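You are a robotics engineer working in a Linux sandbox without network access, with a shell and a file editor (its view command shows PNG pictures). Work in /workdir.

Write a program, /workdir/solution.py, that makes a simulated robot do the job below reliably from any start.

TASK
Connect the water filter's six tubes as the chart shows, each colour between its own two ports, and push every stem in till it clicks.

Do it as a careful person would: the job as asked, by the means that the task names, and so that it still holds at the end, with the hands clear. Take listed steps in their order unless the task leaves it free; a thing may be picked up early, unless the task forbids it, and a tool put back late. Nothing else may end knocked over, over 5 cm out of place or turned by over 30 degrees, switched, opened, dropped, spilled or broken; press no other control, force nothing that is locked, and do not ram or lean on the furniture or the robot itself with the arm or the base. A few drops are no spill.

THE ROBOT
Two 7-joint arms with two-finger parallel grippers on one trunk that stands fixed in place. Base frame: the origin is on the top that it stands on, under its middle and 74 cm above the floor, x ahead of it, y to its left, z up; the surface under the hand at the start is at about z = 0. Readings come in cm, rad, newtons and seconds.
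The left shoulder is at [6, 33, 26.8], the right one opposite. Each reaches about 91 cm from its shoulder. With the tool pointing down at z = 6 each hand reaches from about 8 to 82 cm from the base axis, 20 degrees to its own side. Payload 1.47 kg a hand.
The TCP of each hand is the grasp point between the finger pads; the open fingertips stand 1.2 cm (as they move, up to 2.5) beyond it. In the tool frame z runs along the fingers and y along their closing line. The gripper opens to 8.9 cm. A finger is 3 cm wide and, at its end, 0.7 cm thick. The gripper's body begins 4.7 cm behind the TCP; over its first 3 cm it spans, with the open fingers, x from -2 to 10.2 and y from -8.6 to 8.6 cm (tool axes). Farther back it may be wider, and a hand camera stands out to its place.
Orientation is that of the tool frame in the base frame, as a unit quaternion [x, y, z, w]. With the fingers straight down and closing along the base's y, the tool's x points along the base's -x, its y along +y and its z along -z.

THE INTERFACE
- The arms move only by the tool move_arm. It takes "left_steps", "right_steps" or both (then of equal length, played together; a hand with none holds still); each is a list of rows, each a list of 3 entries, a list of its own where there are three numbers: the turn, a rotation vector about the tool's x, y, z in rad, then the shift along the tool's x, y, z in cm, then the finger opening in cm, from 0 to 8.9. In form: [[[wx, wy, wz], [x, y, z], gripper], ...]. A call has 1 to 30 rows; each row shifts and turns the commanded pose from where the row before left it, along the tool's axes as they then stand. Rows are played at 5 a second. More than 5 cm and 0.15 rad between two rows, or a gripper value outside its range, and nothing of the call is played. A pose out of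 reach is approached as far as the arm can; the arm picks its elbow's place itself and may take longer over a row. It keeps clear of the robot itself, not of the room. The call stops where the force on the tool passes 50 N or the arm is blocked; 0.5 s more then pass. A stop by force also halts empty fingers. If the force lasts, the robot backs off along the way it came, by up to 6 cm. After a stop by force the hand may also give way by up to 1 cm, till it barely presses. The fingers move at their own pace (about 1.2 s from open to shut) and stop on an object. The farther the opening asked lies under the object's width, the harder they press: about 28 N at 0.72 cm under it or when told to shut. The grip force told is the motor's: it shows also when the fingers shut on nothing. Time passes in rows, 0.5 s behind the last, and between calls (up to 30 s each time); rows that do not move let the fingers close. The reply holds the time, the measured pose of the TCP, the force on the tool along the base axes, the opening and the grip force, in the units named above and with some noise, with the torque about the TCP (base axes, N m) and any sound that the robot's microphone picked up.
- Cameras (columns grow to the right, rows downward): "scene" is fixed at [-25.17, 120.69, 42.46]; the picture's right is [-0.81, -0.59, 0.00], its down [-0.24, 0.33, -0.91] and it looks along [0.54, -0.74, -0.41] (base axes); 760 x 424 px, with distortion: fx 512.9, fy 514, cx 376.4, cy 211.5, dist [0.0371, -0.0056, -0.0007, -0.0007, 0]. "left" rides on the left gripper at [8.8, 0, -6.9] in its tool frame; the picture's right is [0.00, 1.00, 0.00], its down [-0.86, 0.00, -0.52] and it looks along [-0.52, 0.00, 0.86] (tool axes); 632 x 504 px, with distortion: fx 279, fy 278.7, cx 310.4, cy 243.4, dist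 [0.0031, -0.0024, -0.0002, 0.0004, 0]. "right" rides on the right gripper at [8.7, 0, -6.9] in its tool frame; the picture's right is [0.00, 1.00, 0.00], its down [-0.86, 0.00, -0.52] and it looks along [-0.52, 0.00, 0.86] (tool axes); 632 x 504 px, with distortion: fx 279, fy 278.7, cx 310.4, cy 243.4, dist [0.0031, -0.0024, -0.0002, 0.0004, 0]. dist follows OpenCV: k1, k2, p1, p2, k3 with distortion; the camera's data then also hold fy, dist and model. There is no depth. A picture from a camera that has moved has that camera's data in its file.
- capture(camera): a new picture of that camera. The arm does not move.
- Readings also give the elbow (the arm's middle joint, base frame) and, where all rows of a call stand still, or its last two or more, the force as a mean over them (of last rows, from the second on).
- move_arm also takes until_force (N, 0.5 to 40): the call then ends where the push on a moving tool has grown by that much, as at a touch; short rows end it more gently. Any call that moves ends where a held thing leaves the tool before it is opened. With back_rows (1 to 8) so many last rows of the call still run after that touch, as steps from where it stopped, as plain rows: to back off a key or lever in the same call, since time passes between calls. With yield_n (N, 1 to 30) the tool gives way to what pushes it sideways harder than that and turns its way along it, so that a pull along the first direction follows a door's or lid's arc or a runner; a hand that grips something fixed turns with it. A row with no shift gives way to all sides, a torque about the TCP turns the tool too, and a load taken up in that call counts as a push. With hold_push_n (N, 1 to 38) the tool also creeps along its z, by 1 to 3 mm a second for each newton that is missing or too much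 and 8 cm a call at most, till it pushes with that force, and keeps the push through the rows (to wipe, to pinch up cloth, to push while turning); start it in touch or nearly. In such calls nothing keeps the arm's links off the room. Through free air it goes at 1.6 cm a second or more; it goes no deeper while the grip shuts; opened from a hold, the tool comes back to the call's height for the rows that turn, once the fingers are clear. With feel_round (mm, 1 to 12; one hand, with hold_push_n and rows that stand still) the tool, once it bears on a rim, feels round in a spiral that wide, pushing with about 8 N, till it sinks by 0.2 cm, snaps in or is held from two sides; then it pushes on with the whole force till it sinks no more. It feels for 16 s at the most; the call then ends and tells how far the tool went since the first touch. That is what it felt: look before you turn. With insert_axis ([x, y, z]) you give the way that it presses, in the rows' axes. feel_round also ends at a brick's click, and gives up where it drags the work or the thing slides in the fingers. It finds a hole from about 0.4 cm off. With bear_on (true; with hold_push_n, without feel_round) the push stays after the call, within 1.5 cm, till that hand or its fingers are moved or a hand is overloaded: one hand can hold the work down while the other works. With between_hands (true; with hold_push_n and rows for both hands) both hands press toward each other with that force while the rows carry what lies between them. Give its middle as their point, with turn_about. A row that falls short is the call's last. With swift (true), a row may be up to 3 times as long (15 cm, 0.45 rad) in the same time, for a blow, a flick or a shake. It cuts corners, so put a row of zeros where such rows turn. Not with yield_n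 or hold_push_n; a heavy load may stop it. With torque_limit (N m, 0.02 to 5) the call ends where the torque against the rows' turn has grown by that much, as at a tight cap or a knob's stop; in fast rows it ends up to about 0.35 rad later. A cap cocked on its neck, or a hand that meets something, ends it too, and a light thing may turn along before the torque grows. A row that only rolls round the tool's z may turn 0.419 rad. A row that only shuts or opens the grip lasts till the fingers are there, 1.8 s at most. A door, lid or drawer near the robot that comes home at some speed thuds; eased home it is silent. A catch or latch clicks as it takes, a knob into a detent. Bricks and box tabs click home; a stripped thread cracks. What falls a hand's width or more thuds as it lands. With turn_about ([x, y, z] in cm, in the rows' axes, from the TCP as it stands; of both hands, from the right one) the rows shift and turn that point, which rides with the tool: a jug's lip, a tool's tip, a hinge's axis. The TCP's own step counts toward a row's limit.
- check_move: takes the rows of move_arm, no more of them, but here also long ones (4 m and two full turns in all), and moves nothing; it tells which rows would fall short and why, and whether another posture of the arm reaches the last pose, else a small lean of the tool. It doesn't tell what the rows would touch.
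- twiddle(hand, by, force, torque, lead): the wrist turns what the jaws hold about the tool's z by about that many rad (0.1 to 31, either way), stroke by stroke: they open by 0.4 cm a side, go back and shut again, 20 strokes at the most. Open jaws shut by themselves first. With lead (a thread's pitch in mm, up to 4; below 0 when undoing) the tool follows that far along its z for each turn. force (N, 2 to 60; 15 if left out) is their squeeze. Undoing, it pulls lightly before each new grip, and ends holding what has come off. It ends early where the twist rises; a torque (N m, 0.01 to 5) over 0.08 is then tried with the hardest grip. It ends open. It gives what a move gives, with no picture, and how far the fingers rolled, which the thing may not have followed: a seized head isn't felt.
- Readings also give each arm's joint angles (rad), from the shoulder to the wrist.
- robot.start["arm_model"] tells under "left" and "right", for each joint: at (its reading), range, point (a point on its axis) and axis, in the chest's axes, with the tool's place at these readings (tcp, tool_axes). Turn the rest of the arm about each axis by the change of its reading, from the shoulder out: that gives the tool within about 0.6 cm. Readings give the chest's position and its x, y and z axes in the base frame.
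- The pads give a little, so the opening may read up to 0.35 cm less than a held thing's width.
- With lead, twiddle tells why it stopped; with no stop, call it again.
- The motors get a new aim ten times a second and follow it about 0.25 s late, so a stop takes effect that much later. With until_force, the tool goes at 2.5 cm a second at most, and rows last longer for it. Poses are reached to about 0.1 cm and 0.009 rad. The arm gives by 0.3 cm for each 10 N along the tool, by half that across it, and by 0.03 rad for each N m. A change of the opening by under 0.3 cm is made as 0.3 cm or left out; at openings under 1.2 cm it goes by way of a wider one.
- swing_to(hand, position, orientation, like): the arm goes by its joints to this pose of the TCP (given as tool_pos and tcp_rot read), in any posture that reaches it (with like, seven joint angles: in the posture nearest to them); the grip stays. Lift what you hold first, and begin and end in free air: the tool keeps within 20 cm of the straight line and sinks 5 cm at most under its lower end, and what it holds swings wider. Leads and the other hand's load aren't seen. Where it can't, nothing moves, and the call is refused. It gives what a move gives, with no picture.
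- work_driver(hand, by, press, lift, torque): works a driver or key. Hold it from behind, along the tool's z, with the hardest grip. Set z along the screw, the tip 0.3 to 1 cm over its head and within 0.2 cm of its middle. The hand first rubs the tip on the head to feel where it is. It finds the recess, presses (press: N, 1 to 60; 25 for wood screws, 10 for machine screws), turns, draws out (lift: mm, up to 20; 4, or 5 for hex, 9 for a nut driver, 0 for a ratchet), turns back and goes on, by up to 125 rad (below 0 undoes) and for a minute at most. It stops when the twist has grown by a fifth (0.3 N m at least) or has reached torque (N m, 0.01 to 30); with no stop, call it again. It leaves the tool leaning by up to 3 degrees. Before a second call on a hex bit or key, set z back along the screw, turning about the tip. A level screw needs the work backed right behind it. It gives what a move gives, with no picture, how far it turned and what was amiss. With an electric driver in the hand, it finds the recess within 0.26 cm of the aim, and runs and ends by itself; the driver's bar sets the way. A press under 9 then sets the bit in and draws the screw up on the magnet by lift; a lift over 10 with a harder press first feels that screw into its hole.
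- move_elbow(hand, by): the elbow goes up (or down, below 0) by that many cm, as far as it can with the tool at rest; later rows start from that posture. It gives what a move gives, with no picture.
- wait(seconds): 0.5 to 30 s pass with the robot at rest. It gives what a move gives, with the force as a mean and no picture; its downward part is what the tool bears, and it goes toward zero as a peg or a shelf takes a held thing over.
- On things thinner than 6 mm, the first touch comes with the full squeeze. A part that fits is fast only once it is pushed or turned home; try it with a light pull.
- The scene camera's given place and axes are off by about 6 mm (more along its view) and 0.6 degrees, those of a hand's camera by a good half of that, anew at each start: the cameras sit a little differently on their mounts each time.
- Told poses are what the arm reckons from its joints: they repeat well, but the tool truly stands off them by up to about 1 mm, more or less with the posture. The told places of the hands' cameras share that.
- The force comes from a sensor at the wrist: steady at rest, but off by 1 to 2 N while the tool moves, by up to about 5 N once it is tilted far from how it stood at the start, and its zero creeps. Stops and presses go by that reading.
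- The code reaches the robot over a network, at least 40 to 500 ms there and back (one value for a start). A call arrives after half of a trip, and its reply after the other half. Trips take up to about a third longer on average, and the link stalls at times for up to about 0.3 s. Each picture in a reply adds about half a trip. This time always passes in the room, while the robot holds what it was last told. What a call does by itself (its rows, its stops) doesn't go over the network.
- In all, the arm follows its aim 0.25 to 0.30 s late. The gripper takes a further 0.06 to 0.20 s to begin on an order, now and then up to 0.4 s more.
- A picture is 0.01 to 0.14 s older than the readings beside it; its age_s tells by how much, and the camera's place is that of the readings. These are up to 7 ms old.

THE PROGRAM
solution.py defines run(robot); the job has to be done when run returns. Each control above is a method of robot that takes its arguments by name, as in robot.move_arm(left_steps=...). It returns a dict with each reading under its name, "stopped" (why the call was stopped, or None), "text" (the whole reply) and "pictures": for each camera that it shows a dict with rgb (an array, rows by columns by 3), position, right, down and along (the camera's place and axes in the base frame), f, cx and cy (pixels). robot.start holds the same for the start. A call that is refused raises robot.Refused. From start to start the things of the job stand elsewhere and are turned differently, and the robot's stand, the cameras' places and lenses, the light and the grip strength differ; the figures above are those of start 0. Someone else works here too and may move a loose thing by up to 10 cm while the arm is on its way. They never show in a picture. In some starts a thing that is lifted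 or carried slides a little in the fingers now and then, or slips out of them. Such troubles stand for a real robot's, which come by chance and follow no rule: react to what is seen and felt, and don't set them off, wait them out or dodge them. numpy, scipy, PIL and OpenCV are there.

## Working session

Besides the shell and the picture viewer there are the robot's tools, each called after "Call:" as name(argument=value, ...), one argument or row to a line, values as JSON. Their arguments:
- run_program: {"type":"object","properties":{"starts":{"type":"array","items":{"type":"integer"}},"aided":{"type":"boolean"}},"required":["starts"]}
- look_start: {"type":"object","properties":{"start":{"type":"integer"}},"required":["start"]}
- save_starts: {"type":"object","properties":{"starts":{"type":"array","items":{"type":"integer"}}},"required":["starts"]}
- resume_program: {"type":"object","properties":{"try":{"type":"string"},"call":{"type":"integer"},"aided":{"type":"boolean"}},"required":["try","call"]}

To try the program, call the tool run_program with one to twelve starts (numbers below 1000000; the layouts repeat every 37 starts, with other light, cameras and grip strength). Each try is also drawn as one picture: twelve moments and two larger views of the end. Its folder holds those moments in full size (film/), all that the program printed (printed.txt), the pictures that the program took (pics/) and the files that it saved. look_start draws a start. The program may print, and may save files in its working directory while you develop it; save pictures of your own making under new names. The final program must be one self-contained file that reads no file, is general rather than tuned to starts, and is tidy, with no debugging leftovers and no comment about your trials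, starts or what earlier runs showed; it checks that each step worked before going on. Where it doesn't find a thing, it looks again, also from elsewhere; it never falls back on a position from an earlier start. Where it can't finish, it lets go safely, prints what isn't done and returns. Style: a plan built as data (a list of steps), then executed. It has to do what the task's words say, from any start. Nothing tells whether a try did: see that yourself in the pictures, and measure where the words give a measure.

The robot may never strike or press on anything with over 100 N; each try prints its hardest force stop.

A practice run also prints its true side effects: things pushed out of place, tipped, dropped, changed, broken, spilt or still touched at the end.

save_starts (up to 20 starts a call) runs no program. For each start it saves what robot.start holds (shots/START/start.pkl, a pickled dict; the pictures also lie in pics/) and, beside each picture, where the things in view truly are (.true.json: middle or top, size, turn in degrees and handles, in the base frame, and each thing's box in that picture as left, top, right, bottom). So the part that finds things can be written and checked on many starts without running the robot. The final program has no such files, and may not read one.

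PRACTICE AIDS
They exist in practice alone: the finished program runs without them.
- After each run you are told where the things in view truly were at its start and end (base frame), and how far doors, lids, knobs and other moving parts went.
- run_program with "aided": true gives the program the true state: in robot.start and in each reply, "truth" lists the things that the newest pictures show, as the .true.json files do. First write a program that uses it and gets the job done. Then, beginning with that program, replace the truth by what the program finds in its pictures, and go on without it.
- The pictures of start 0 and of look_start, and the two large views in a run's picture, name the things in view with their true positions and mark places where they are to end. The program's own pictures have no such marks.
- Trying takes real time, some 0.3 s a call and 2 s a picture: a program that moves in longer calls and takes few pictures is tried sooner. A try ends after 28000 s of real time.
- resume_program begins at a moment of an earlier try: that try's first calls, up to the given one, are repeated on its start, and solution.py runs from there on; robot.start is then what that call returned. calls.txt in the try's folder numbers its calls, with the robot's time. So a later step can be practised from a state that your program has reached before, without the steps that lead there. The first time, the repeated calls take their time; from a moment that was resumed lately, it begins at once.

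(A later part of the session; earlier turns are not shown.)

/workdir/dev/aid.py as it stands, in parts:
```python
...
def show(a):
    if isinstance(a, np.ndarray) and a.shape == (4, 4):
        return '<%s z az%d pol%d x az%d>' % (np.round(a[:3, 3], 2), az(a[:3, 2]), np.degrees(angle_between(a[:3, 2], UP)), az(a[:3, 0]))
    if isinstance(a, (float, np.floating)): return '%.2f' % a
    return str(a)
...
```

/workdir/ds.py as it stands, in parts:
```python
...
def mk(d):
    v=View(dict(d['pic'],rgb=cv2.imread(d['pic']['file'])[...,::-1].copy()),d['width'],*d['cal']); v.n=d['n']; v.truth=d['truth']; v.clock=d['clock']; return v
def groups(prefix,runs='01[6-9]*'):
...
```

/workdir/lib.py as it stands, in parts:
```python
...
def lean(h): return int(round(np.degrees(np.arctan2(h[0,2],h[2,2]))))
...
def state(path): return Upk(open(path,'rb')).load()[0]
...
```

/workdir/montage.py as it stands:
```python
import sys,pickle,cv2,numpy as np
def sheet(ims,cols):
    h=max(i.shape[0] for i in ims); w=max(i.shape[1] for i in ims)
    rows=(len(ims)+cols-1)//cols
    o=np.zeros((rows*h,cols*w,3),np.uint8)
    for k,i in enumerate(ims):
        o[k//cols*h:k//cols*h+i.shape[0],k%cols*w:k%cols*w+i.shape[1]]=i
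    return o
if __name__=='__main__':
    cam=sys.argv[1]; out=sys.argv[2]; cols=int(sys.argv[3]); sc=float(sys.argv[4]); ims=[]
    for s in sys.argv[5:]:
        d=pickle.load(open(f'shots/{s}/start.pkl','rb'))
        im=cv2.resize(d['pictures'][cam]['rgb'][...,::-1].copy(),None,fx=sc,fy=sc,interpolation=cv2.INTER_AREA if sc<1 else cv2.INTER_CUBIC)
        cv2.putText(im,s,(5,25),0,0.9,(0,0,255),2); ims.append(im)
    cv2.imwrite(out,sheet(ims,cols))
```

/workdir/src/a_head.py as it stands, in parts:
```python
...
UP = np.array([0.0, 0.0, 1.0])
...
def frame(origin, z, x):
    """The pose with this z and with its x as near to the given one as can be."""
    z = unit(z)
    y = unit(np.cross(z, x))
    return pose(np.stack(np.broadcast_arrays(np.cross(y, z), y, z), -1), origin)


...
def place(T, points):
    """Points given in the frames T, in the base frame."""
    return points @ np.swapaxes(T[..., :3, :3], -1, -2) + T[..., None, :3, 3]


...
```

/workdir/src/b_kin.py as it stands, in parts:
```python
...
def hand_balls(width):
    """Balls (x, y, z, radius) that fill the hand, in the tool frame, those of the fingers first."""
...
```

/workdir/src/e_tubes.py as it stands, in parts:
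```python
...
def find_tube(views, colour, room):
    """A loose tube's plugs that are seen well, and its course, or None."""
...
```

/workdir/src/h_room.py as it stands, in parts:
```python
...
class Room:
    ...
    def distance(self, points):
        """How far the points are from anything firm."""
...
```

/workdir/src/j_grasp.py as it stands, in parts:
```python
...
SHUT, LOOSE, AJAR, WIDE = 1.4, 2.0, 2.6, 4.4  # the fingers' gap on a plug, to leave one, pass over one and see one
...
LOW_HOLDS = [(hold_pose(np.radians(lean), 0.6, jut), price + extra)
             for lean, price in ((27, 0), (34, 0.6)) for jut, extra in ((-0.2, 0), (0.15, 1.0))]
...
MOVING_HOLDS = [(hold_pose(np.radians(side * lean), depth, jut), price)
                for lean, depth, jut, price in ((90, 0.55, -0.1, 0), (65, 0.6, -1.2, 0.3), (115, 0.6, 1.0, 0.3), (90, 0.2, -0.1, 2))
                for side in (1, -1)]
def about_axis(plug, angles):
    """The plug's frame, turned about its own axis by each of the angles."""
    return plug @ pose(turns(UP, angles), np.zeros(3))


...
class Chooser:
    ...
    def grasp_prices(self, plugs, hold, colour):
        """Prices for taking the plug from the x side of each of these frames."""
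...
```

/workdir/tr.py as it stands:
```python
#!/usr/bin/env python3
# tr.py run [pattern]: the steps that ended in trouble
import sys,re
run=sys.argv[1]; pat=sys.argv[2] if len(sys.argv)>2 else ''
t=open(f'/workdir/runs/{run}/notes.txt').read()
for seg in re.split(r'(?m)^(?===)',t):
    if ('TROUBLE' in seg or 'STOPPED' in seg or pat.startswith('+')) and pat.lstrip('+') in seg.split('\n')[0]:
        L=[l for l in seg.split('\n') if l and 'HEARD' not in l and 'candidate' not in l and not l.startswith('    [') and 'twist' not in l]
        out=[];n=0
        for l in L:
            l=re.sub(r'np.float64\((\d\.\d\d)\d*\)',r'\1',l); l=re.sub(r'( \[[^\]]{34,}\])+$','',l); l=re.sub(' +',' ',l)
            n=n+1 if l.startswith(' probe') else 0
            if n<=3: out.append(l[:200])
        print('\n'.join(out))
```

View /workdir/v/a.png

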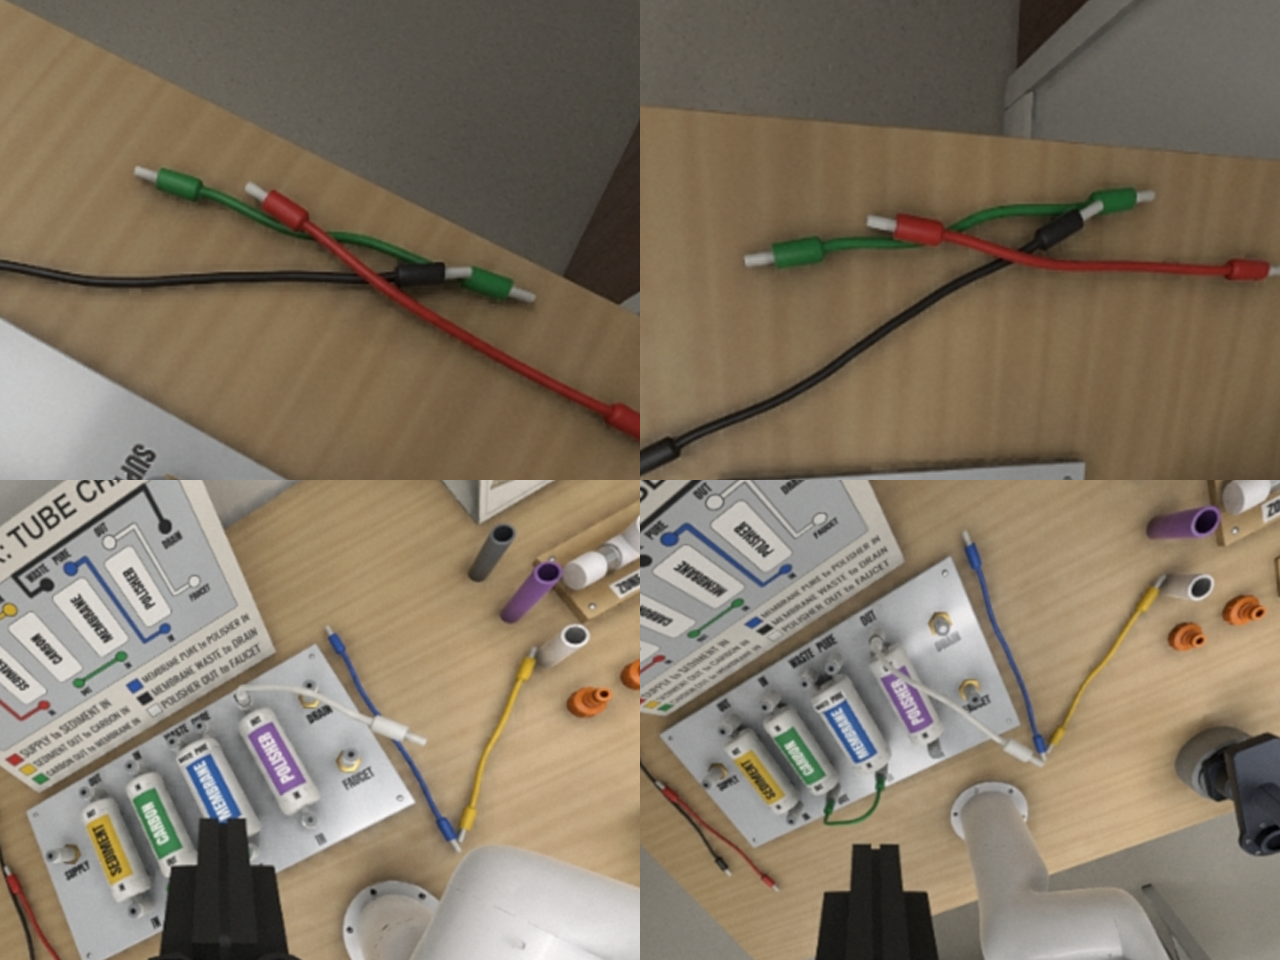

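```bash
cd /workdir && export OMP_NUM_THREADS=1 OPENBLAS_NUM_THREADS=1; cat > t33.py <<'EOF'
from ds import *
import lib
g=groups('find_loose blue','017_start31')[0]; job=state(g['state'][0]); room=job.room; V=[mk(d) for d in g['views'][:2]]
P,l=find_tube(V,'blue',room)[-2:]; room.tubes['blue']=l; ch=job.chooser; pl=job.planner; print(show(room.board),show(room.chart))
rolls=np.radians([0,-7,7,-14,14,-30,30])
for p in P:
  fr=about_axis(frame(p[:3,3],p[:3,2],UP+1e-3),rolls); print(show(p))
  for h,_ in LOW_HOLDS[::2]+MOVING_HOLDS:
    T=fr@np.linalg.inv(h); b=hand_balls(AJAR); gaps=room.distance(place(T,b[:,:3]))-b[:,3]
    print(lean(h),'fingers',gaps[:,:28].min(1),'body',gaps[:,28:].min(1).round(1),ch.grasp_prices(fr,h,'blue').round(0))
EOF
python3 t33.py; for s in 0 24 3 16 28; do python3 tr.py 017_start$s | cut -c1-175 | grep -v "^ push\|^ more\|^w 1"; done
```

```text
    candidate blue <[24.96 20.9   0.93] z az-175 pol87 x az5> 0.68 0.66 0.65 0.66
<[31.08 48.1   0.03] z az0 pol0 x az0> <[46.48 47.74  0.6 ] z az-180 pol60 x az0>
<[24.95 20.9   0.7 ] z az-175 pol90 x az0>
27 fingers [-0.39 -0.15 -0.63 -0.26 -0.88 -0.67 -1.07] body [-3.  -1.2 -4.9  0.3 -6.1  0.2 -6.6] [inf inf inf inf inf inf inf]
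34 fingers [-0.26 -0.11 -0.5  -0.24 -0.75 -0.65 -0.96] body [-1.8 -0.1 -2.8  1.2 -2.9  0.9 -3.5] [inf inf inf inf inf inf inf]
90 fingers [-0.19 -0.21 -0.27 -0.29 -0.53 -0.7  -1.06] body [-1.2 -0.3 -1.7  0.6 -2.2  2.5 -3.2] [inf inf inf inf inf inf inf]
-90 fingers [-0.19 -0.21 -0.27 -0.29 -0.53 -0.7  -1.06] body [-1.2 -0.3 -1.7  0.6 -2.2  2.5 -3.2] [inf inf inf inf inf inf inf]
65 fingers [-0.1  -0.09 -0.2  -0.25 -0.46 -0.66 -1.04] body [ 0.3  0.7 -0.3  1.4 -0.8  2.5 -0.5] [inf inf inf inf inf inf inf]
-65 fingers [-0.1  -0.09 -0.2  -0.25 -0.46 -0.66 -1.04] body [ 0.3  0.7 -0.3  1.4 -0.8  2.5 -0.5] [inf inf inf inf inf inf inf]
115 fingers [-0.18 -0.09 -0.24 -0.25 -0.46 -0.66 -0.97] body [ 0.1  0.5 -0.4  1.2 -1.   2.5 -0.7] [inf inf inf inf inf inf inf]
-115 fingers [-0.18 -0.09 -0.24 -0.25 -0.46 -0.66 -0.97] body [ 0.1  0.5 -0.4  1.2 -1.   2.5 -0.7] [inf inf inf inf inf inf inf]
90 fingers [-0.19 -0.17 -0.25 -0.09 -0.3  -0.39 -0.84] body [-1.2 -0.3 -1.7  0.7 -2.   2.8 -3. ] [inf inf inf inf inf inf inf]
-90 fingers [-0.19 -0.17 -0.25 -0.09 -0.3  -0.39 -0.84] body [-1.2 -0.3 -1.7  0.7 -2.   2.8 -3. ] [inf inf inf inf inf inf inf]
<[58.8  21.46  0.7 ] z az-1 pol90 x az-91>
27 fingers [ 0.13 -0.07 -0.07 -0.26 -0.26 -0.67 -0.67] body [-2.2 -2.6 -1.6 -3.  -1.  -3.5  0.2] [inf inf inf inf inf inf inf]
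34 fingers [ 0.15 -0.05 -0.05 -0.25 -0.24 -0.65 -0.65] body [-2.2 -2.7 -1.5 -3.1 -0.8 -3.8  0.9] [inf inf inf inf inf inf inf]
90 fingers [ 0.1  -0.1  -0.1  -0.3  -0.29 -0.7  -0.7 ] body [-2.  -2.8 -1.1 -4.1 -0.3 -6.6 -0.2] [inf inf inf inf inf inf inf]
-90 fingers [ 0.1  -0.1  -0.1  -0.3  -0.29 -0.7  -0.7 ] body [-2.  -2.8 -1.1 -4.1 -0.2 -6.6  2.2] [inf inf inf inf inf inf inf]
65 fingers [ 0.14 -0.06 -0.06 -0.25 -0.25 -0.66 -0.66] body [-2.  -2.8 -1.2 -3.5 -0.2 -5.2  2.1] [inf inf inf inf inf inf inf]
-65 fingers [ 0.14 -0.06 -0.06 -0.25 -0.25 -0.66 -0.66] body [-2.  -2.8 -1.2 -3.5 -0.2 -5.2  2.1] [inf inf inf inf inf inf inf]
115 fingers [ 0.14 -0.06 -0.06 -0.25 -0.25 -0.66 -0.66] body [ -6.9  -7.   -6.8  -7.   -6.7 -10.3  -6.6] [inf inf inf inf inf inf inf]
-115 fingers [ 0.14 -0.06 -0.06 -0.25 -0.25 -0.66 -0.66] body [ -6.9  -7.   -6.8  -7.   -6.7 -10.3  -6.6] [inf inf inf inf inf inf inf]
90 fingers [ 0.45  0.24  0.25  0.04  0.05 -0.4  -0.39] body [-2.  -2.8 -1.1 -4.1 -0.3 -6.8 -0.2] [inf inf inf inf inf inf inf]
-90 fingers [ 0.45  0.24  0.25  0.04  0.05 -0.4  -0.39] body [-2.  -2.8 -1.1 -4.1 -0.1 -6.8  2.4] [inf inf inf inf inf inf inf]
== plug_in white faucet polisher out at call 162 clock 267.30 real 678.95
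 free white <[27.95 29.57 29.02] z az-167 pol31 x az105> 0.38 0.37 [0.33 0.51]
second white faucet 2.37 <[-3.13 0. 3.26] z az180 pol62 x az-180> <[27.95 29.57 29.02] z az-167 pol31 x az-51> <[27.09 27.53 4.77] z az73 pol180 x az-90>
 across <[27.35 28.5 27.36] z az-164 pol32 x az-51> 0.22 drift 0.02 0.91
TROUBLE 174 the plug is not where it was
== plug_in green carbon out membrane in at call 73 clock 129.40 real 310.23
 free green <[23.57 43.23 30.36] z az-22 pol4 x az90> 0.56 0.54 [0.6 0.6]
second green carbon out 2.24 <[-3.13 0. 3.26] z az180 pol62 x az-180> <[23.57 43.23 30.36] z az-22 pol4 x az-53> <[22.7 53.07 4.67] z az-144 pol180 x az60>
 across <[23.49 42.98 30.51] z az-79 pol5 x az-53> 0.60 drift 0.00 0.17
REFUSED 87 swing_to it found no way there; nothing moved
 last look <[23.64 43.07 30.45] z az-39 pol5 x az-53> 0.53 0.50 0.12 [0.62 0.56 0.57] moved [ 0.19 -0.06 0.04]
TROUBLE 91 there is no room for the fingers
== plug_in white faucet polisher out at call 194 clock 320.50 real 795.71
 free white <[35.77 29.67 29.58] z az-122 pol7 x az92> 0.34 0.44 [0.32 0.46]
second white faucet 3.35 <[3.06 0. 3.4 ] z az0 pol59 x az0> <[35.77 29.67 29.58] z az-122 pol7 x az73> <[27.28 27.56 4.67] z az-71 pol180 x az-105>
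 across <[35.31 29.03 29.14] z az-54 pol3 x az73> 0.08 drift 0.06 1.20
TROUBLE 208 the plug is not where it was
== plug_in blue membrane pure polisher in at call 256 clock 404.20 real 1097.72
 loose blue <[21.87 18.62 0.7 ] z az-180 pol90 x az-90> <[55.68 18.13 0.7 ] z az1 pol90 x az-89>
first blue membrane pure 1.39 0.24 <[0.72 0. 4.72] z az0 pol34 x az0> <[55.68 18.13 0.7 ] z az1 pol90 x az91> <[39.92 42.09 4.66] z az-180 pol180 x az60>
 last look <[55.71 18.07 0.82] z az0 pol87 x az178> 0.75 0.74 0.01 [0.62 0.59] moved [0.12 0.06 0.03]
 TRUE in hand tip [ 0.02 0.1 -0.12] ang [0.05 0.84] w 1.41
REFUSED 274 swing_to it found no way there; nothing moved
REFUSED 276 swing_to it found no way there; nothing moved
TROUBLE 277 the arm did not get through with the plug
lay 5.34 <[52.77 11. 1.01] z az0 pol90 x az0>
REFUSED 280 swing_to it found no way there; nothing moved
REFUSED 282 swing_to it found no way there; nothing moved
== plug_in red supply sediment in at call 661 clock 1039.50 real 2931.22
 free red <[37.58 53.53 26.61] z az-32 pol52 x az-120> 0.33 0.48 [0.43 0.34]
second red supply 2.00 <[2.4 0. 4.14] z az0 pol45 x az0> <[37.58 53.53 26.61] z az-32 pol52 x az124> <[34.28 68.48 4.66] z az-126 pol180 x az75>
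 across <[39.71 52.73 23.75] z az-33 pol54 x az123> 0.51 drift 0.01 1.44
 last look <[40.93 53.22 22.06] z az-22 pol71 x az108> 0.60 0.61 0.10 [0.55] moved [-1.29 -1.33 0.29]
 TRUE in hand tip [-0.31 0.07 -0.17] ang [-7.79 0.6 ] w 1.36
 held -0.25 TRUE in hand tip [-0.22 -0.08 -0.24] ang [-6.74 -2.04] w 1.36
 probe [0. 0. 0.] -> [-0.05 0.04 -0.02] [-1.1 -0.2 2.1]
 probe [-0.04 -0.2 0.04] -> [ 0.01 -0.24 0.02] [-1.3 0. 1.8]
 probe [0.08 0.24 0.03] -> [-0.01 0.29 -0.31] [-2.6 2.5 1.6]
 probe [ 0.12 0.28 -0.02] -> [ 0.1 0.27 -0.08] [-1.6 0. 1.6]
 probe [0.16 0.08 0.04] -> [0.29 0.09 0.02] [-1.5 0.1 2.2]
 probe [-0.04 0.4 -0. ] -> [ 0. 0.36 -0.14] [-1.2 -1.2 1.8]
 probe [-0.08 0.16 0.01] -> [-0.05 0.26 -0.35] [-1.1 0.8 2.2]
 probe [-0.08 0.16 -0. ] -> [-0.09 0.12 -0.04] [-1.3 0.1 1.8]
 probe [0.16 0.36 0.01] -> [ 0.19 0.36 -0.04] [-1.7 0. 1.6]
 probe [-0.2 0.44 -0.01] -> [-0.2 0.4 0. ] [-1.3 0.3 1.9]
 probe [0.08 0.16 0.01] -> [ 0.11 0.09 -0.02] [-1.2 -0.1 2. ]
TROUBLE 754 the bore was not found
== plug_in white faucet polisher out at call 156 clock 247.40 real 642.98
 free white <[27.14 20.11 19.27] z az-131 pol102 x az139> 0.40 0.34 [0.38 0.51]
second white faucet 1.60 <[2.4 0. 4.14] z az0 pol45 x az0> <[27.14 20.11 19.27] z az-131 pol102 x az-48> <[27.24 27.55 4.61] z az-110 pol180 x az-90>
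 across <[28.02 20.59 18.45] z az-126 pol103 x az-44> 0.45 drift 0.03 0.67
 last look <[28.18 21. 17.2 ] z az-128 pol107 x az-48> 0.14 0.17 0.60 [0.47 0.29 0.25] moved [-0.62 -1.17 0.1 ]
TROUBLE 172 the plug is not where it was
== plug_in yellow carbon in sediment out at call 321 clock 507.50 real 1389.69
 loose yellow <[36.41 9.34 0.7 ] z az7 pol90 x az0> <[10.83 5.91 0.7 ] z az-171 pol90 x az99>
move yellow 0.78 <[1.58 0. 3.27] z az0 pol65 x az0> <[10.83 5.91 0.7 ] z az-171 pol90 x az99>
 last look <[10.82 5.99 0.82] z az-171 pol87 x az10> 0.74 0.73 0.04 [0.59 0.59] moved [ 0.12 0.07 -0. ]
 TRUE in hand tip [-0.01 0.11 -0.05] ang [-0.04 0.71] w 1.39
lay 0.97 <[15.86 11.03 0.96] z az-180 pol90 x az0>
 loose yellow <[15.84 10.91 0.7 ] z az-179 pol90 x az0> <[41.67 10.42 0.7 ] z az-2 pol90 x az-92>
first yellow carbon in 0.46 0.25 <[0.29 0. 4.69] z az0 pol26 x az0> <[15.84 10.91 0.7 ] z az-179 pol90 x az91> <[39.8 53.07 4.61] z az-180 pol180 x az-75>
 last look <[15.75 10.97 0.73] z az-179 pol89 x az4> 0.73 0.74 0.06 [0.59 0.64] moved [0.03 0.06 0.09]
 TRUE in hand tip [-0.01 0.1 -0.07] ang [-0.19 0.67] w 1.39
STOPPED 360 move_arm stopped in row 7 (left hand): the held thing left the tool; the commanded pose is now the measured one
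TROUBLE 360 the plug is not in the fingers
== plug_in white faucet polisher out at call 174 clock 318.70 real 851.07
 free white <[49.59 55.43 8.35] z az74 pol128 x az-17> 0.51 0.45 [0.61 0.52]
second white faucet 3.19 <[-3.13 0. 3.26] z az180 pol62 x az-180> <[49.59 55.43 8.35] z az74 pol128 x az51> <[32.3 27.42 4.57] z az-13 pol180 x az-105>
 across <[49.59 54.93 8.6 ] z az52 pol118 x az50> 0.29 drift 0.01 1.01
TROUBLE 187 the plug is not where it was
```

```bash
cd /workdir; ls; wc -l src/*.py dev/*.py; cat mk.sh
```

```text
an.py
dev
ds.py
lib.py
mk.sh
mock.py
montage.py
pics
runs
sh.py
shots
show.py
solution.py
src
src_old1
src_old2
start0
t1.py
t10.py
t11.py
t12.py
t12b.py
t13.py
t14.py
t15.py
t16.py
t17.py
t18.py
t19.py
t2.py
t20.py
t21.py
t22.py
t23.py
t24.py
t25.py
t26.py
t27.py
t28.py
t29.py
t3.py
t30.py
t31.py
t32.py
t33.py
t4.py
t5.py
t6.py
t7.py
t8.py
t9.py
tr.py
v
vis.py
   132 src/a_head.py
    96 src/b_kin.py
   114 src/c_view.py
   113 src/d_board.py
   202 src/e_tubes.py
   197 src/h_room.py
   105 src/i_arm.py
   262 src/j_grasp.py
   102 src/k_push.py
   327 src/m_job.py
    90 dev/aid.py
    73 dev/base.py
    44 dev/body.py
    11 dev/e1.py
    20 dev/e2.py
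    18 dev/e3.py
    15 dev/e4.py
    35 dev/e5.py
    22 dev/e6.py
    16 dev/e7.py
    16 dev/e8.py
    19 dev/h.py
    64 dev/kin.py
     2 dev/r1.py
    12 dev/r2.py
     7 dev/r3.py
     2 dev/r4.py
     9 dev/r5.py
  2125 total
#!/bin/bash
cd /workdir; cat src/[a-y]_*.py dev/aid.py "$@" > solution.py; python3 -c "import ast;ast.parse(open('/workdir/solution.py').read())"
```

```bash
cd /workdir; cat src/a_head.py src/b_kin.py src/c_view.py
```

```text
"""Connects the six tubes of the water filter with the left hand.

Lengths are in cm, angles in rad and forces in N. A pose is a 4 x 4 matrix in the base frame.
A plug's frame has its origin at the stem's tip and its z along the stem, outward.
"""
from collections import namedtuple
from itertools import islice

import cv2
import numpy as np
from scipy import ndimage
from scipy.optimize import least_squares
from scipy.spatial import cKDTree
from scipy.spatial.transform import Rotation as Rot

# The chart: each tube's colour and its two ports, in the order in which they are connected.
CHART = [
    ("green", "membrane in", "carbon out"),
    ("white", "polisher out", "faucet"),
    ("blue", "membrane pure", "polisher in"),
    ("yellow", "carbon in", "sediment out"),
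    ("black", "membrane waste", "drain"),
    ("red", "sediment in", "supply"),
]

# The board's ports in its own frame: x toward the chart, y toward the supply.
PORTS = {
    "supply": (3.0, 20.5), "faucet": (-4.0, -20.5), "drain": (6.0, -20.5),
    "sediment in": (-8.6, 12.5), "sediment out": (8.6, 12.5),
    "carbon out": (-8.6, 5.0), "carbon in": (8.6, 5.0),
    "membrane in": (-8.6, -3.8), "membrane waste": (8.6, -1.7), "membrane pure": (8.6, -5.9),
    "polisher in": (-8.6, -12.6), "polisher out": (8.6, -12.6),
}
CARTRIDGES = [(12.5, 2.65), (5.0, 2.65), (-3.8, 3.2), (-12.6, 2.65)]  # y and radius
CARTRIDGE_HALF = 6.85
BOARD_HALF, BOARD_TOP, PORT_TOP, POST_RADIUS, BORE_RADIUS = (12.5, 25.0), 1.1, 6.25, 0.9, 0.345
CHART_WIDTH, CHART_HEIGHT, CHART_LEAN = 42.0, 30.4, np.radians(29.6)
STEM, PLUG, STEM_RADIUS, SLEEVE_RADIUS, TUBE_RADIUS = 1.6, 4.4, 0.32, 0.7, 0.32
LENGTHS = {"red": 22, "yellow": 18, "green": 18, "blue": 26, "black": 26, "white": 22}
STANDS_UP = 20  # a shorter tube carries its own weight
UP = np.array([0.0, 0.0, 1.0])


class Trouble(Exception):
    """A step did not work."""


# ---------------------------------------------------------------- geometry

def unit(v):
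    v = np.asarray(v, float)
    return v / np.maximum(np.linalg.norm(v, axis=-1, keepdims=True), 1e-9)


def heading(angle):
    """The level direction at this angle from the base's x."""
    return np.stack([np.cos(angle), np.sin(angle), np.zeros_like(angle)], -1)


def rotation(vectors):
    return Rot.from_rotvec(np.reshape(vectors, (-1, 3))).as_matrix().reshape(np.shape(vectors) + (3,))


def spin_between(a, b):
    """The rotation vectors, in the base frame, that turn the frames a to the frames b."""
    R = b[..., :3, :3] @ np.swapaxes(a[..., :3, :3], -1, -2)
    return Rot.from_matrix(R.reshape(-1, 3, 3)).as_rotvec().reshape(R.shape[:-1])


def norm(v):
    return np.linalg.norm(v, axis=-1)


def pose(R, p):
    R, p = np.asarray(R, float), np.asarray(p, float)
    T = np.zeros(np.broadcast_shapes(R.shape[:-2], p.shape[:-1]) + (4, 4))
    T[..., :3, :3], T[..., :3, 3], T[..., 3, 3] = R, p, 1
    return T


def frame(origin, z, x):
    """The pose with this z and with its x as near to the given one as can be."""
    z = unit(z)
    y = unit(np.cross(z, x))
    return pose(np.stack(np.broadcast_arrays(np.cross(y, z), y, z), -1), origin)


def shifted(T, v):
    return pose(T[..., :3, :3], T[..., :3, 3] + v)


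def place(T, points):
    """Points given in the frames T, in the base frame."""
    return points @ np.swapaxes(T[..., :3, :3], -1, -2) + T[..., None, :3, 3]


def angle_between(a, b):
    return np.arccos(np.clip((unit(a) * unit(b)).sum(-1), -1, 1))


def across(direction):
    """Two directions square to the given one and to each other."""
    direction = np.asarray(direction, float)
    other = np.where(np.abs(direction[..., 2:]) < 0.9, UP, [1.0, 0.0, 0.0])
    first = unit(np.cross(direction, other))
    return first, np.cross(direction, first)


def to_segment(p, a, b):
    """Distance of the points p from the line piece a-b."""
    ab = b - a
    t = np.clip(((p - a) * ab).sum(-1) / (ab * ab).sum(-1), 0, 1)
    return np.linalg.norm(p - a - t[..., None] * ab, axis=-1)


def to_box(p, low, high):
    """Distance of the points p from a box, below zero inside it."""
    out = np.maximum(np.asarray(low) - p, p - np.asarray(high))
    return np.linalg.norm(np.maximum(out, 0), axis=-1) + np.minimum(out.max(-1), 0)


def rear(plugs):
    return plugs[..., :3, 3] - PLUG * plugs[..., :3, 2]


def resampled(line, step):
    """The same line with its points evenly spaced, about a step apart."""
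    along = np.r_[0, np.cumsum(np.linalg.norm(np.diff(line, axis=0), axis=1))]
    at = np.linspace(0, along[-1], max(2, int(round(along[-1] / step)) + 1))
    return np.stack([np.interp(at, along, column) for column in line.T], 1)


# ---------------------------------------------------------------- the arm's build

def turns(axis, angles):
    """Rotation matrices about one axis by many angles."""
    k = np.array([[0, -axis[2], axis[1]], [axis[2], 0, -axis[0]], [-axis[1], axis[0], 0]])
    a = np.asarray(angles)[..., None, None]
    return np.eye(3) + np.sin(a) * k + (1 - np.cos(a)) * (k @ k)


class Kinematics:
    """The left arm's joints and links, for many postures at once."""

    def __init__(self, start):
        model = start["arm_model"]["left"]
        axes, origin = np.array(start["chest axes"]).T, np.array(start["chest position"])
        self.at = np.array(model["at"])
        self.low, self.high = np.array(model["range"]).T
        self.points = np.array(model["point"]) @ axes.T + origin
        self.axes = np.array([unit(a) for a in model["axis"]]) @ axes.T
        self.tool = pose(Rot.from_matrix(axes @ np.array(model["tool_axes"]).T).as_matrix(),
                         axes @ np.array(model["tcp"]) + origin)

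    def forward(self, q):
        """Tool poses, joint points and joint axes of the postures q."""
        n = len(q)
        R, t = np.tile(np.eye(3), (n, 1, 1)), np.zeros((n, 3))
        points, axes = np.empty((n, 7, 3)), np.empty((n, 7, 3))
        for i in range(7):
            points[:, i], axes[:, i] = R @ self.points[i] + t, R @ self.axes[i]
            R = R @ turns(self.axes[i], q[:, i] - self.at[i])
            t = points[:, i] - R @ self.points[i]
        T = np.tile(np.eye(4), (n, 1, 1))
        T[:, :3, :3], T[:, :3, 3] = R, t
        return T @ self.tool, points, axes

    def solve(self, goals, q, rounds=40, ease=0.3):
        """Postures for the goal poses, starting from q, and which of them reach."""
        q = np.array(q, float)
        for k in range(rounds + 1):
            T, points, axes = self.forward(q)
            miss = np.c_[(goals[:, :3, 3] - T[:, :3, 3]) / 30, spin_between(T, goals)]
            if k == rounds:
                return q, np.linalg.norm(miss, axis=1) < 0.006
            J = np.concatenate([np.cross(axes, T[:, None, :3, 3] - points) / 30, axes], 2)
            push = np.maximum(self.low + 0.6 - q, 0) - np.maximum(q - self.high + 0.6, 0)
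            push[:, [1, 2]] -= 0.15 * q[:, [1, 2]]
            push *= ease * (k < rounds - 2)
            rest = miss - np.einsum("nij,ni->nj", J, push)
            gram = J.transpose(0, 2, 1) @ J + 0.001 * np.eye(6)
            step = push + (J @ np.linalg.solve(gram, rest[..., None]))[..., 0]
            step /= np.maximum(1, np.abs(step).max(1, keepdims=True) / 0.5)
            q = np.clip(q + step, self.low + 0.08, self.high - 0.08)

    def seeds(self, goals):
        """Elbow-up first guesses for each goal, one for each way to hold the wrist."""
        wrist = goals[:, :3, 3] - 25 * goals[:, :3, 2] - self.points[0]
        heading = -np.arctan2(wrist[:, 1], wrist[:, 0])
        ways = [(j5, j6, j7) for j5, j6 in ((0, 1.4), (1.6, 1.2), (-1.6, 1.2), (0, -0.6)) for j7 in (-2, 0, 2)]
        q = np.tile([[0, -0.2, 0, 2.1, *w] for w in ways], (len(goals), 1, 1))
        q[:, :, 0] = np.clip(heading, -2.6, 2.6)[:, None]
        return q

    def slack(self, q):
        """How far the nearest joint is from its stop."""
        return np.minimum(q - self.low, self.high - q).min(-1)


FINGERTIP, FINGER_HALF, FINGER_BALLS = 2.5, 1.5, 28


def hand_balls(width):
    """Balls (x, y, z, radius) that fill the hand, in the tool frame, those of the fingers first."""
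    w = width / 2
    tip = FINGERTIP - 1.3 * (width / 8.9) ** 3
    balls = []
    for side in (-1, 1):
        balls += [(x, side * (w + 0.35), tip - 0.3, 0.36) for x in (-1.2, -0.4, 0.4, 1.2)]
        balls += [(x, side * (w + 0.35), tip - 0.85, 0.36) for x in (-1.15, 1.15)]
        balls += [(x, side * (w + 0.65), tip - z, 0.68) for x in (-0.85, 0.85) for z in (1.6, 2.6, 3.8, 5.2)]
    for side in (-1, 1):
        balls += [(0, side * (w + 2.4), tip - 5.9, 1.0), (0, side * (0.75 * w + 4.7), tip - 7.4, 1.1)]
        balls += [(x, side * y, -5.8, 1.2) for x in (-1.5, 1.5) for y in (1.4, 4.1)]
        balls += [(0, side * 2.6, -7.8, 3.0), (0, side * 1.9, -10.5, 3.5), (0, side * 1.2, -13.2, 4.0)]
        balls += [(-4.7, side * 0.8, z, 1.4) for z in (-9.4, -11.3)]
    balls += [(9.4, 0, -8.5, 2.2), (7, 0, -10.4, 0.9), (5, 0, -11.8, 0.9)]
    balls += [(0, 0, -17.3, 4.4), (0, 0, -21, 4.7), (0, 0, -25, 5.2), (0, 0, -29.5, 5.6)]
    return np.array(balls)


def arm_balls(points, axes):
    """Middles and radii of balls along the wrist and the forearm of each posture."""
    elbow, wrist, pivot = points[:, 3], points[:, 5], axes[:, 5]
    middles = [wrist - 4 * pivot, wrist + 4 * pivot] + [wrist + t * (elbow - wrist) for t in (0.25, 0.5, 0.75, 1)]
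    return np.stack(middles, 1), np.array([6, 6, 8, 7.5, 7.5, 8])


# ---------------------------------------------------------------- pictures

# For each colour, where log(red / green), log(green / blue) and the lightness begin to fit, fit and end to.
ANY = (-9, -8, 8, 9)
COLOURS = {
    "red": ((0.3, 0.6, 8, 9), (-0.4, -0.2, 0.5, 0.8), ANY),
    "green": ((-9, -8, -0.35, -0.1), (-0.05, 0.2, 8, 9), ANY),
    "blue": ((-9, -8, -0.15, 0.05), (-9, -8, -0.35, -0.12), ANY),
    "yellow": ((-0.1, 0.05, 0.36, 0.52), (0.45, 0.8, 8, 9), ANY),
    "white": ((-0.15, -0.06, 0.09, 0.2), (-0.2, -0.08, 0.14, 0.3), (0.3, 0.65, 8, 9)),
    "black": ((-0.35, -0.15, 0.22, 0.42), (-0.35, -0.15, 0.3, 0.5), (-9, -8, 0.36, 0.62)),
    "stem": ((-0.2, -0.1, 0.12, 0.3), (-0.25, -0.1, 0.2, 0.45), (0.15, 0.45, 8, 9)),
}


def camera_pose(picture):
    """Where the camera is told to be."""
    return pose(Rot.from_matrix(np.array([picture["right"], picture["down"], picture["along"]]).T).as_matrix(),
                picture["position"])


class View:
    """A picture with the place it was taken from."""

    def __init__(self, picture, width, mount, correction, white):
        self.rgb = picture["rgb"].astype(np.float32) / np.float32(white)
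        self.tone = np.log(cv2.GaussianBlur(self.rgb, (0, 0), 0.6) + 15)
        self.maps = {}
        self.focus = np.array([picture["f"], picture["fy"]])
        self.centre = np.array([picture["cx"], picture["cy"]])
        self.dist = np.array(picture["dist"], float)
        self.told, self.width = camera_pose(picture), width
        self.tool = self.told @ np.linalg.inv(mount)
        self.correct(correction)
        self.open = self.past_hand()

    def past_hand(self):
        """A mask of the pixels that look past the hand's own fingers and body."""
        mask = np.zeros(self.rgb.shape[:2], np.uint8)
        mask[2:-2, 2:-2] = 1
        w = self.width / 2
        tip = FINGERTIP - 1.3 * (self.width / 8.9) ** 3
        parts = [[(x, y, z) for x, z in ((2.5, -4.5), (-2.5, -4.5), (4.2, -7.5)) for y in (-5.6, 5.6)]]
        for side in (-1, 1):
            for near, far, low, high in ((-0.08, 0.8, -1.2, 0.08), (-0.08, 1.45, -6.5, -0.9)):
                parts.append([(x, side * (w + y), tip + z) for x in (-1.6, 1.6) for y in (near, far) for z in (low, high)])
            parts.append([(x, side * (w + y), tip + z) for x in (-1.6, 1.6)
                          for y, z in ((1.3, -3.8), (5.4, -6.4), (5.4, -8.5), (0, -8.5))])
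        for corners in parts:
            pixels, _ = self.project(place(self.tool, np.array(corners)))
            cv2.fillConvexPoly(mask, cv2.convexHull(np.round(pixels).astype(np.int32)), 0)
        return mask.astype(np.float32)

    def likeness(self, colour):
        """A map of how much each pixel has this colour, from 0 to 1."""
        if colour not in self.maps:
            red, green, blue = np.moveaxis(np.log(cv2.GaussianBlur(self.rgb, (0, 0), 0.8) + 5), -1, 0)
            light = np.exp(green - np.percentile(green[self.open > 0], 75))
            ramps = zip((red - green, green - blue, light), COLOURS[colour])
            self.maps[colour] = np.prod([np.interp(x, edges, (0, 1, 1, 0)) for x, edges in ramps], 0).astype(np.float32)
        return self.maps[colour]

    def edges(self, pixels, normals):
        """How clearly an edge with these normals runs through the pixels, from 0 to 1."""
        if "grain" not in self.maps:
            dx, dy = [cv2.Sobel(self.tone, cv2.CV_32F, *order, scale=1 / 8) for order in ((1, 0), (0, 1))]
            xx, yy, xy = [cv2.GaussianBlur((a * b).sum(2), (0, 0), 0.8) for a, b in ((dx, dx), (dy, dy), (dx, dy))]
            self.maps["grain"] = np.stack([xx - yy, 2 * xy], -1) / (xx + yy + 0.0006)[..., None]
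        grain, x, y = sample(self.maps["grain"], pixels), normals[..., 0], normals[..., 1]
        return np.clip(grain[..., 0] * (x * x - y * y) + grain[..., 1] * 2 * x * y, 0, 1)

    def correct(self, correction):
        self.pose = self.told @ correction
        self.eye = self.pose[:3, 3]

    def project(self, points):
        """Pixels and depths of points."""
        local = (points - self.eye) @ self.pose[:3, :3]
        depth = np.maximum(local[..., 2], 0.5)
        x, y = np.clip(local[..., 0] / depth, -2, 2), np.clip(local[..., 1] / depth, -2, 2)
        k1, k2, p1, p2, k3 = self.dist
        r2 = x * x + y * y
        radial = 1 + r2 * (k1 + r2 * (k2 + r2 * k3))
        bent = np.stack([x * radial + 2 * p1 * x * y + p2 * (r2 + 2 * x * x),
                         y * radial + p1 * (r2 + 2 * y * y) + 2 * p2 * x * y], -1)
        return bent * self.focus + self.centre, depth

    def shows(self, pixels, margin=0):
        """Whether the pixels are in the picture and not behind the hand, by this margin."""
        mask = cv2.erode(self.open, np.ones((2 * margin, 2 * margin))) if margin else self.open
        return sample(mask, pixels) > 0.99

    def rays(self, pixels):
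        """Directions in which the pixels look."""
        matrix = np.array([[self.focus[0], 0, self.centre[0]], [0, self.focus[1], self.centre[1]], [0, 0, 1]])
        flat = cv2.undistortPoints(np.asarray(pixels, float).reshape(-1, 1, 2), matrix, self.dist)[:, 0]
        return unit(np.c_[flat, np.ones(len(flat))] @ self.pose[:3, :3].T).reshape(np.shape(pixels)[:-1] + (3,))


def sample(image, pixels):
    """The image's values at any array of pixels."""
    flat = np.asarray(pixels, np.float32).reshape(-1, 2)
    padded = np.resize(flat, (-(-len(flat) // 1024), 1024, 2))
    values = cv2.remap(image, padded, None, cv2.INTER_LINEAR, borderMode=cv2.BORDER_REPLICATE)
    return values.reshape((-1,) + image.shape[2:])[:len(flat)].reshape(np.shape(pixels)[:-1] + image.shape[2:])


def level_grid(low, high, step, z):
    """Points on a level plane, as an array of x by y by 3."""
    x, y = np.meshgrid(np.arange(low[0], high[0] + step / 2, step), np.arange(low[1], high[1] + step / 2, step),
                       indexing="ij")
    return np.stack([x, y, np.full_like(x, z)], -1)
```

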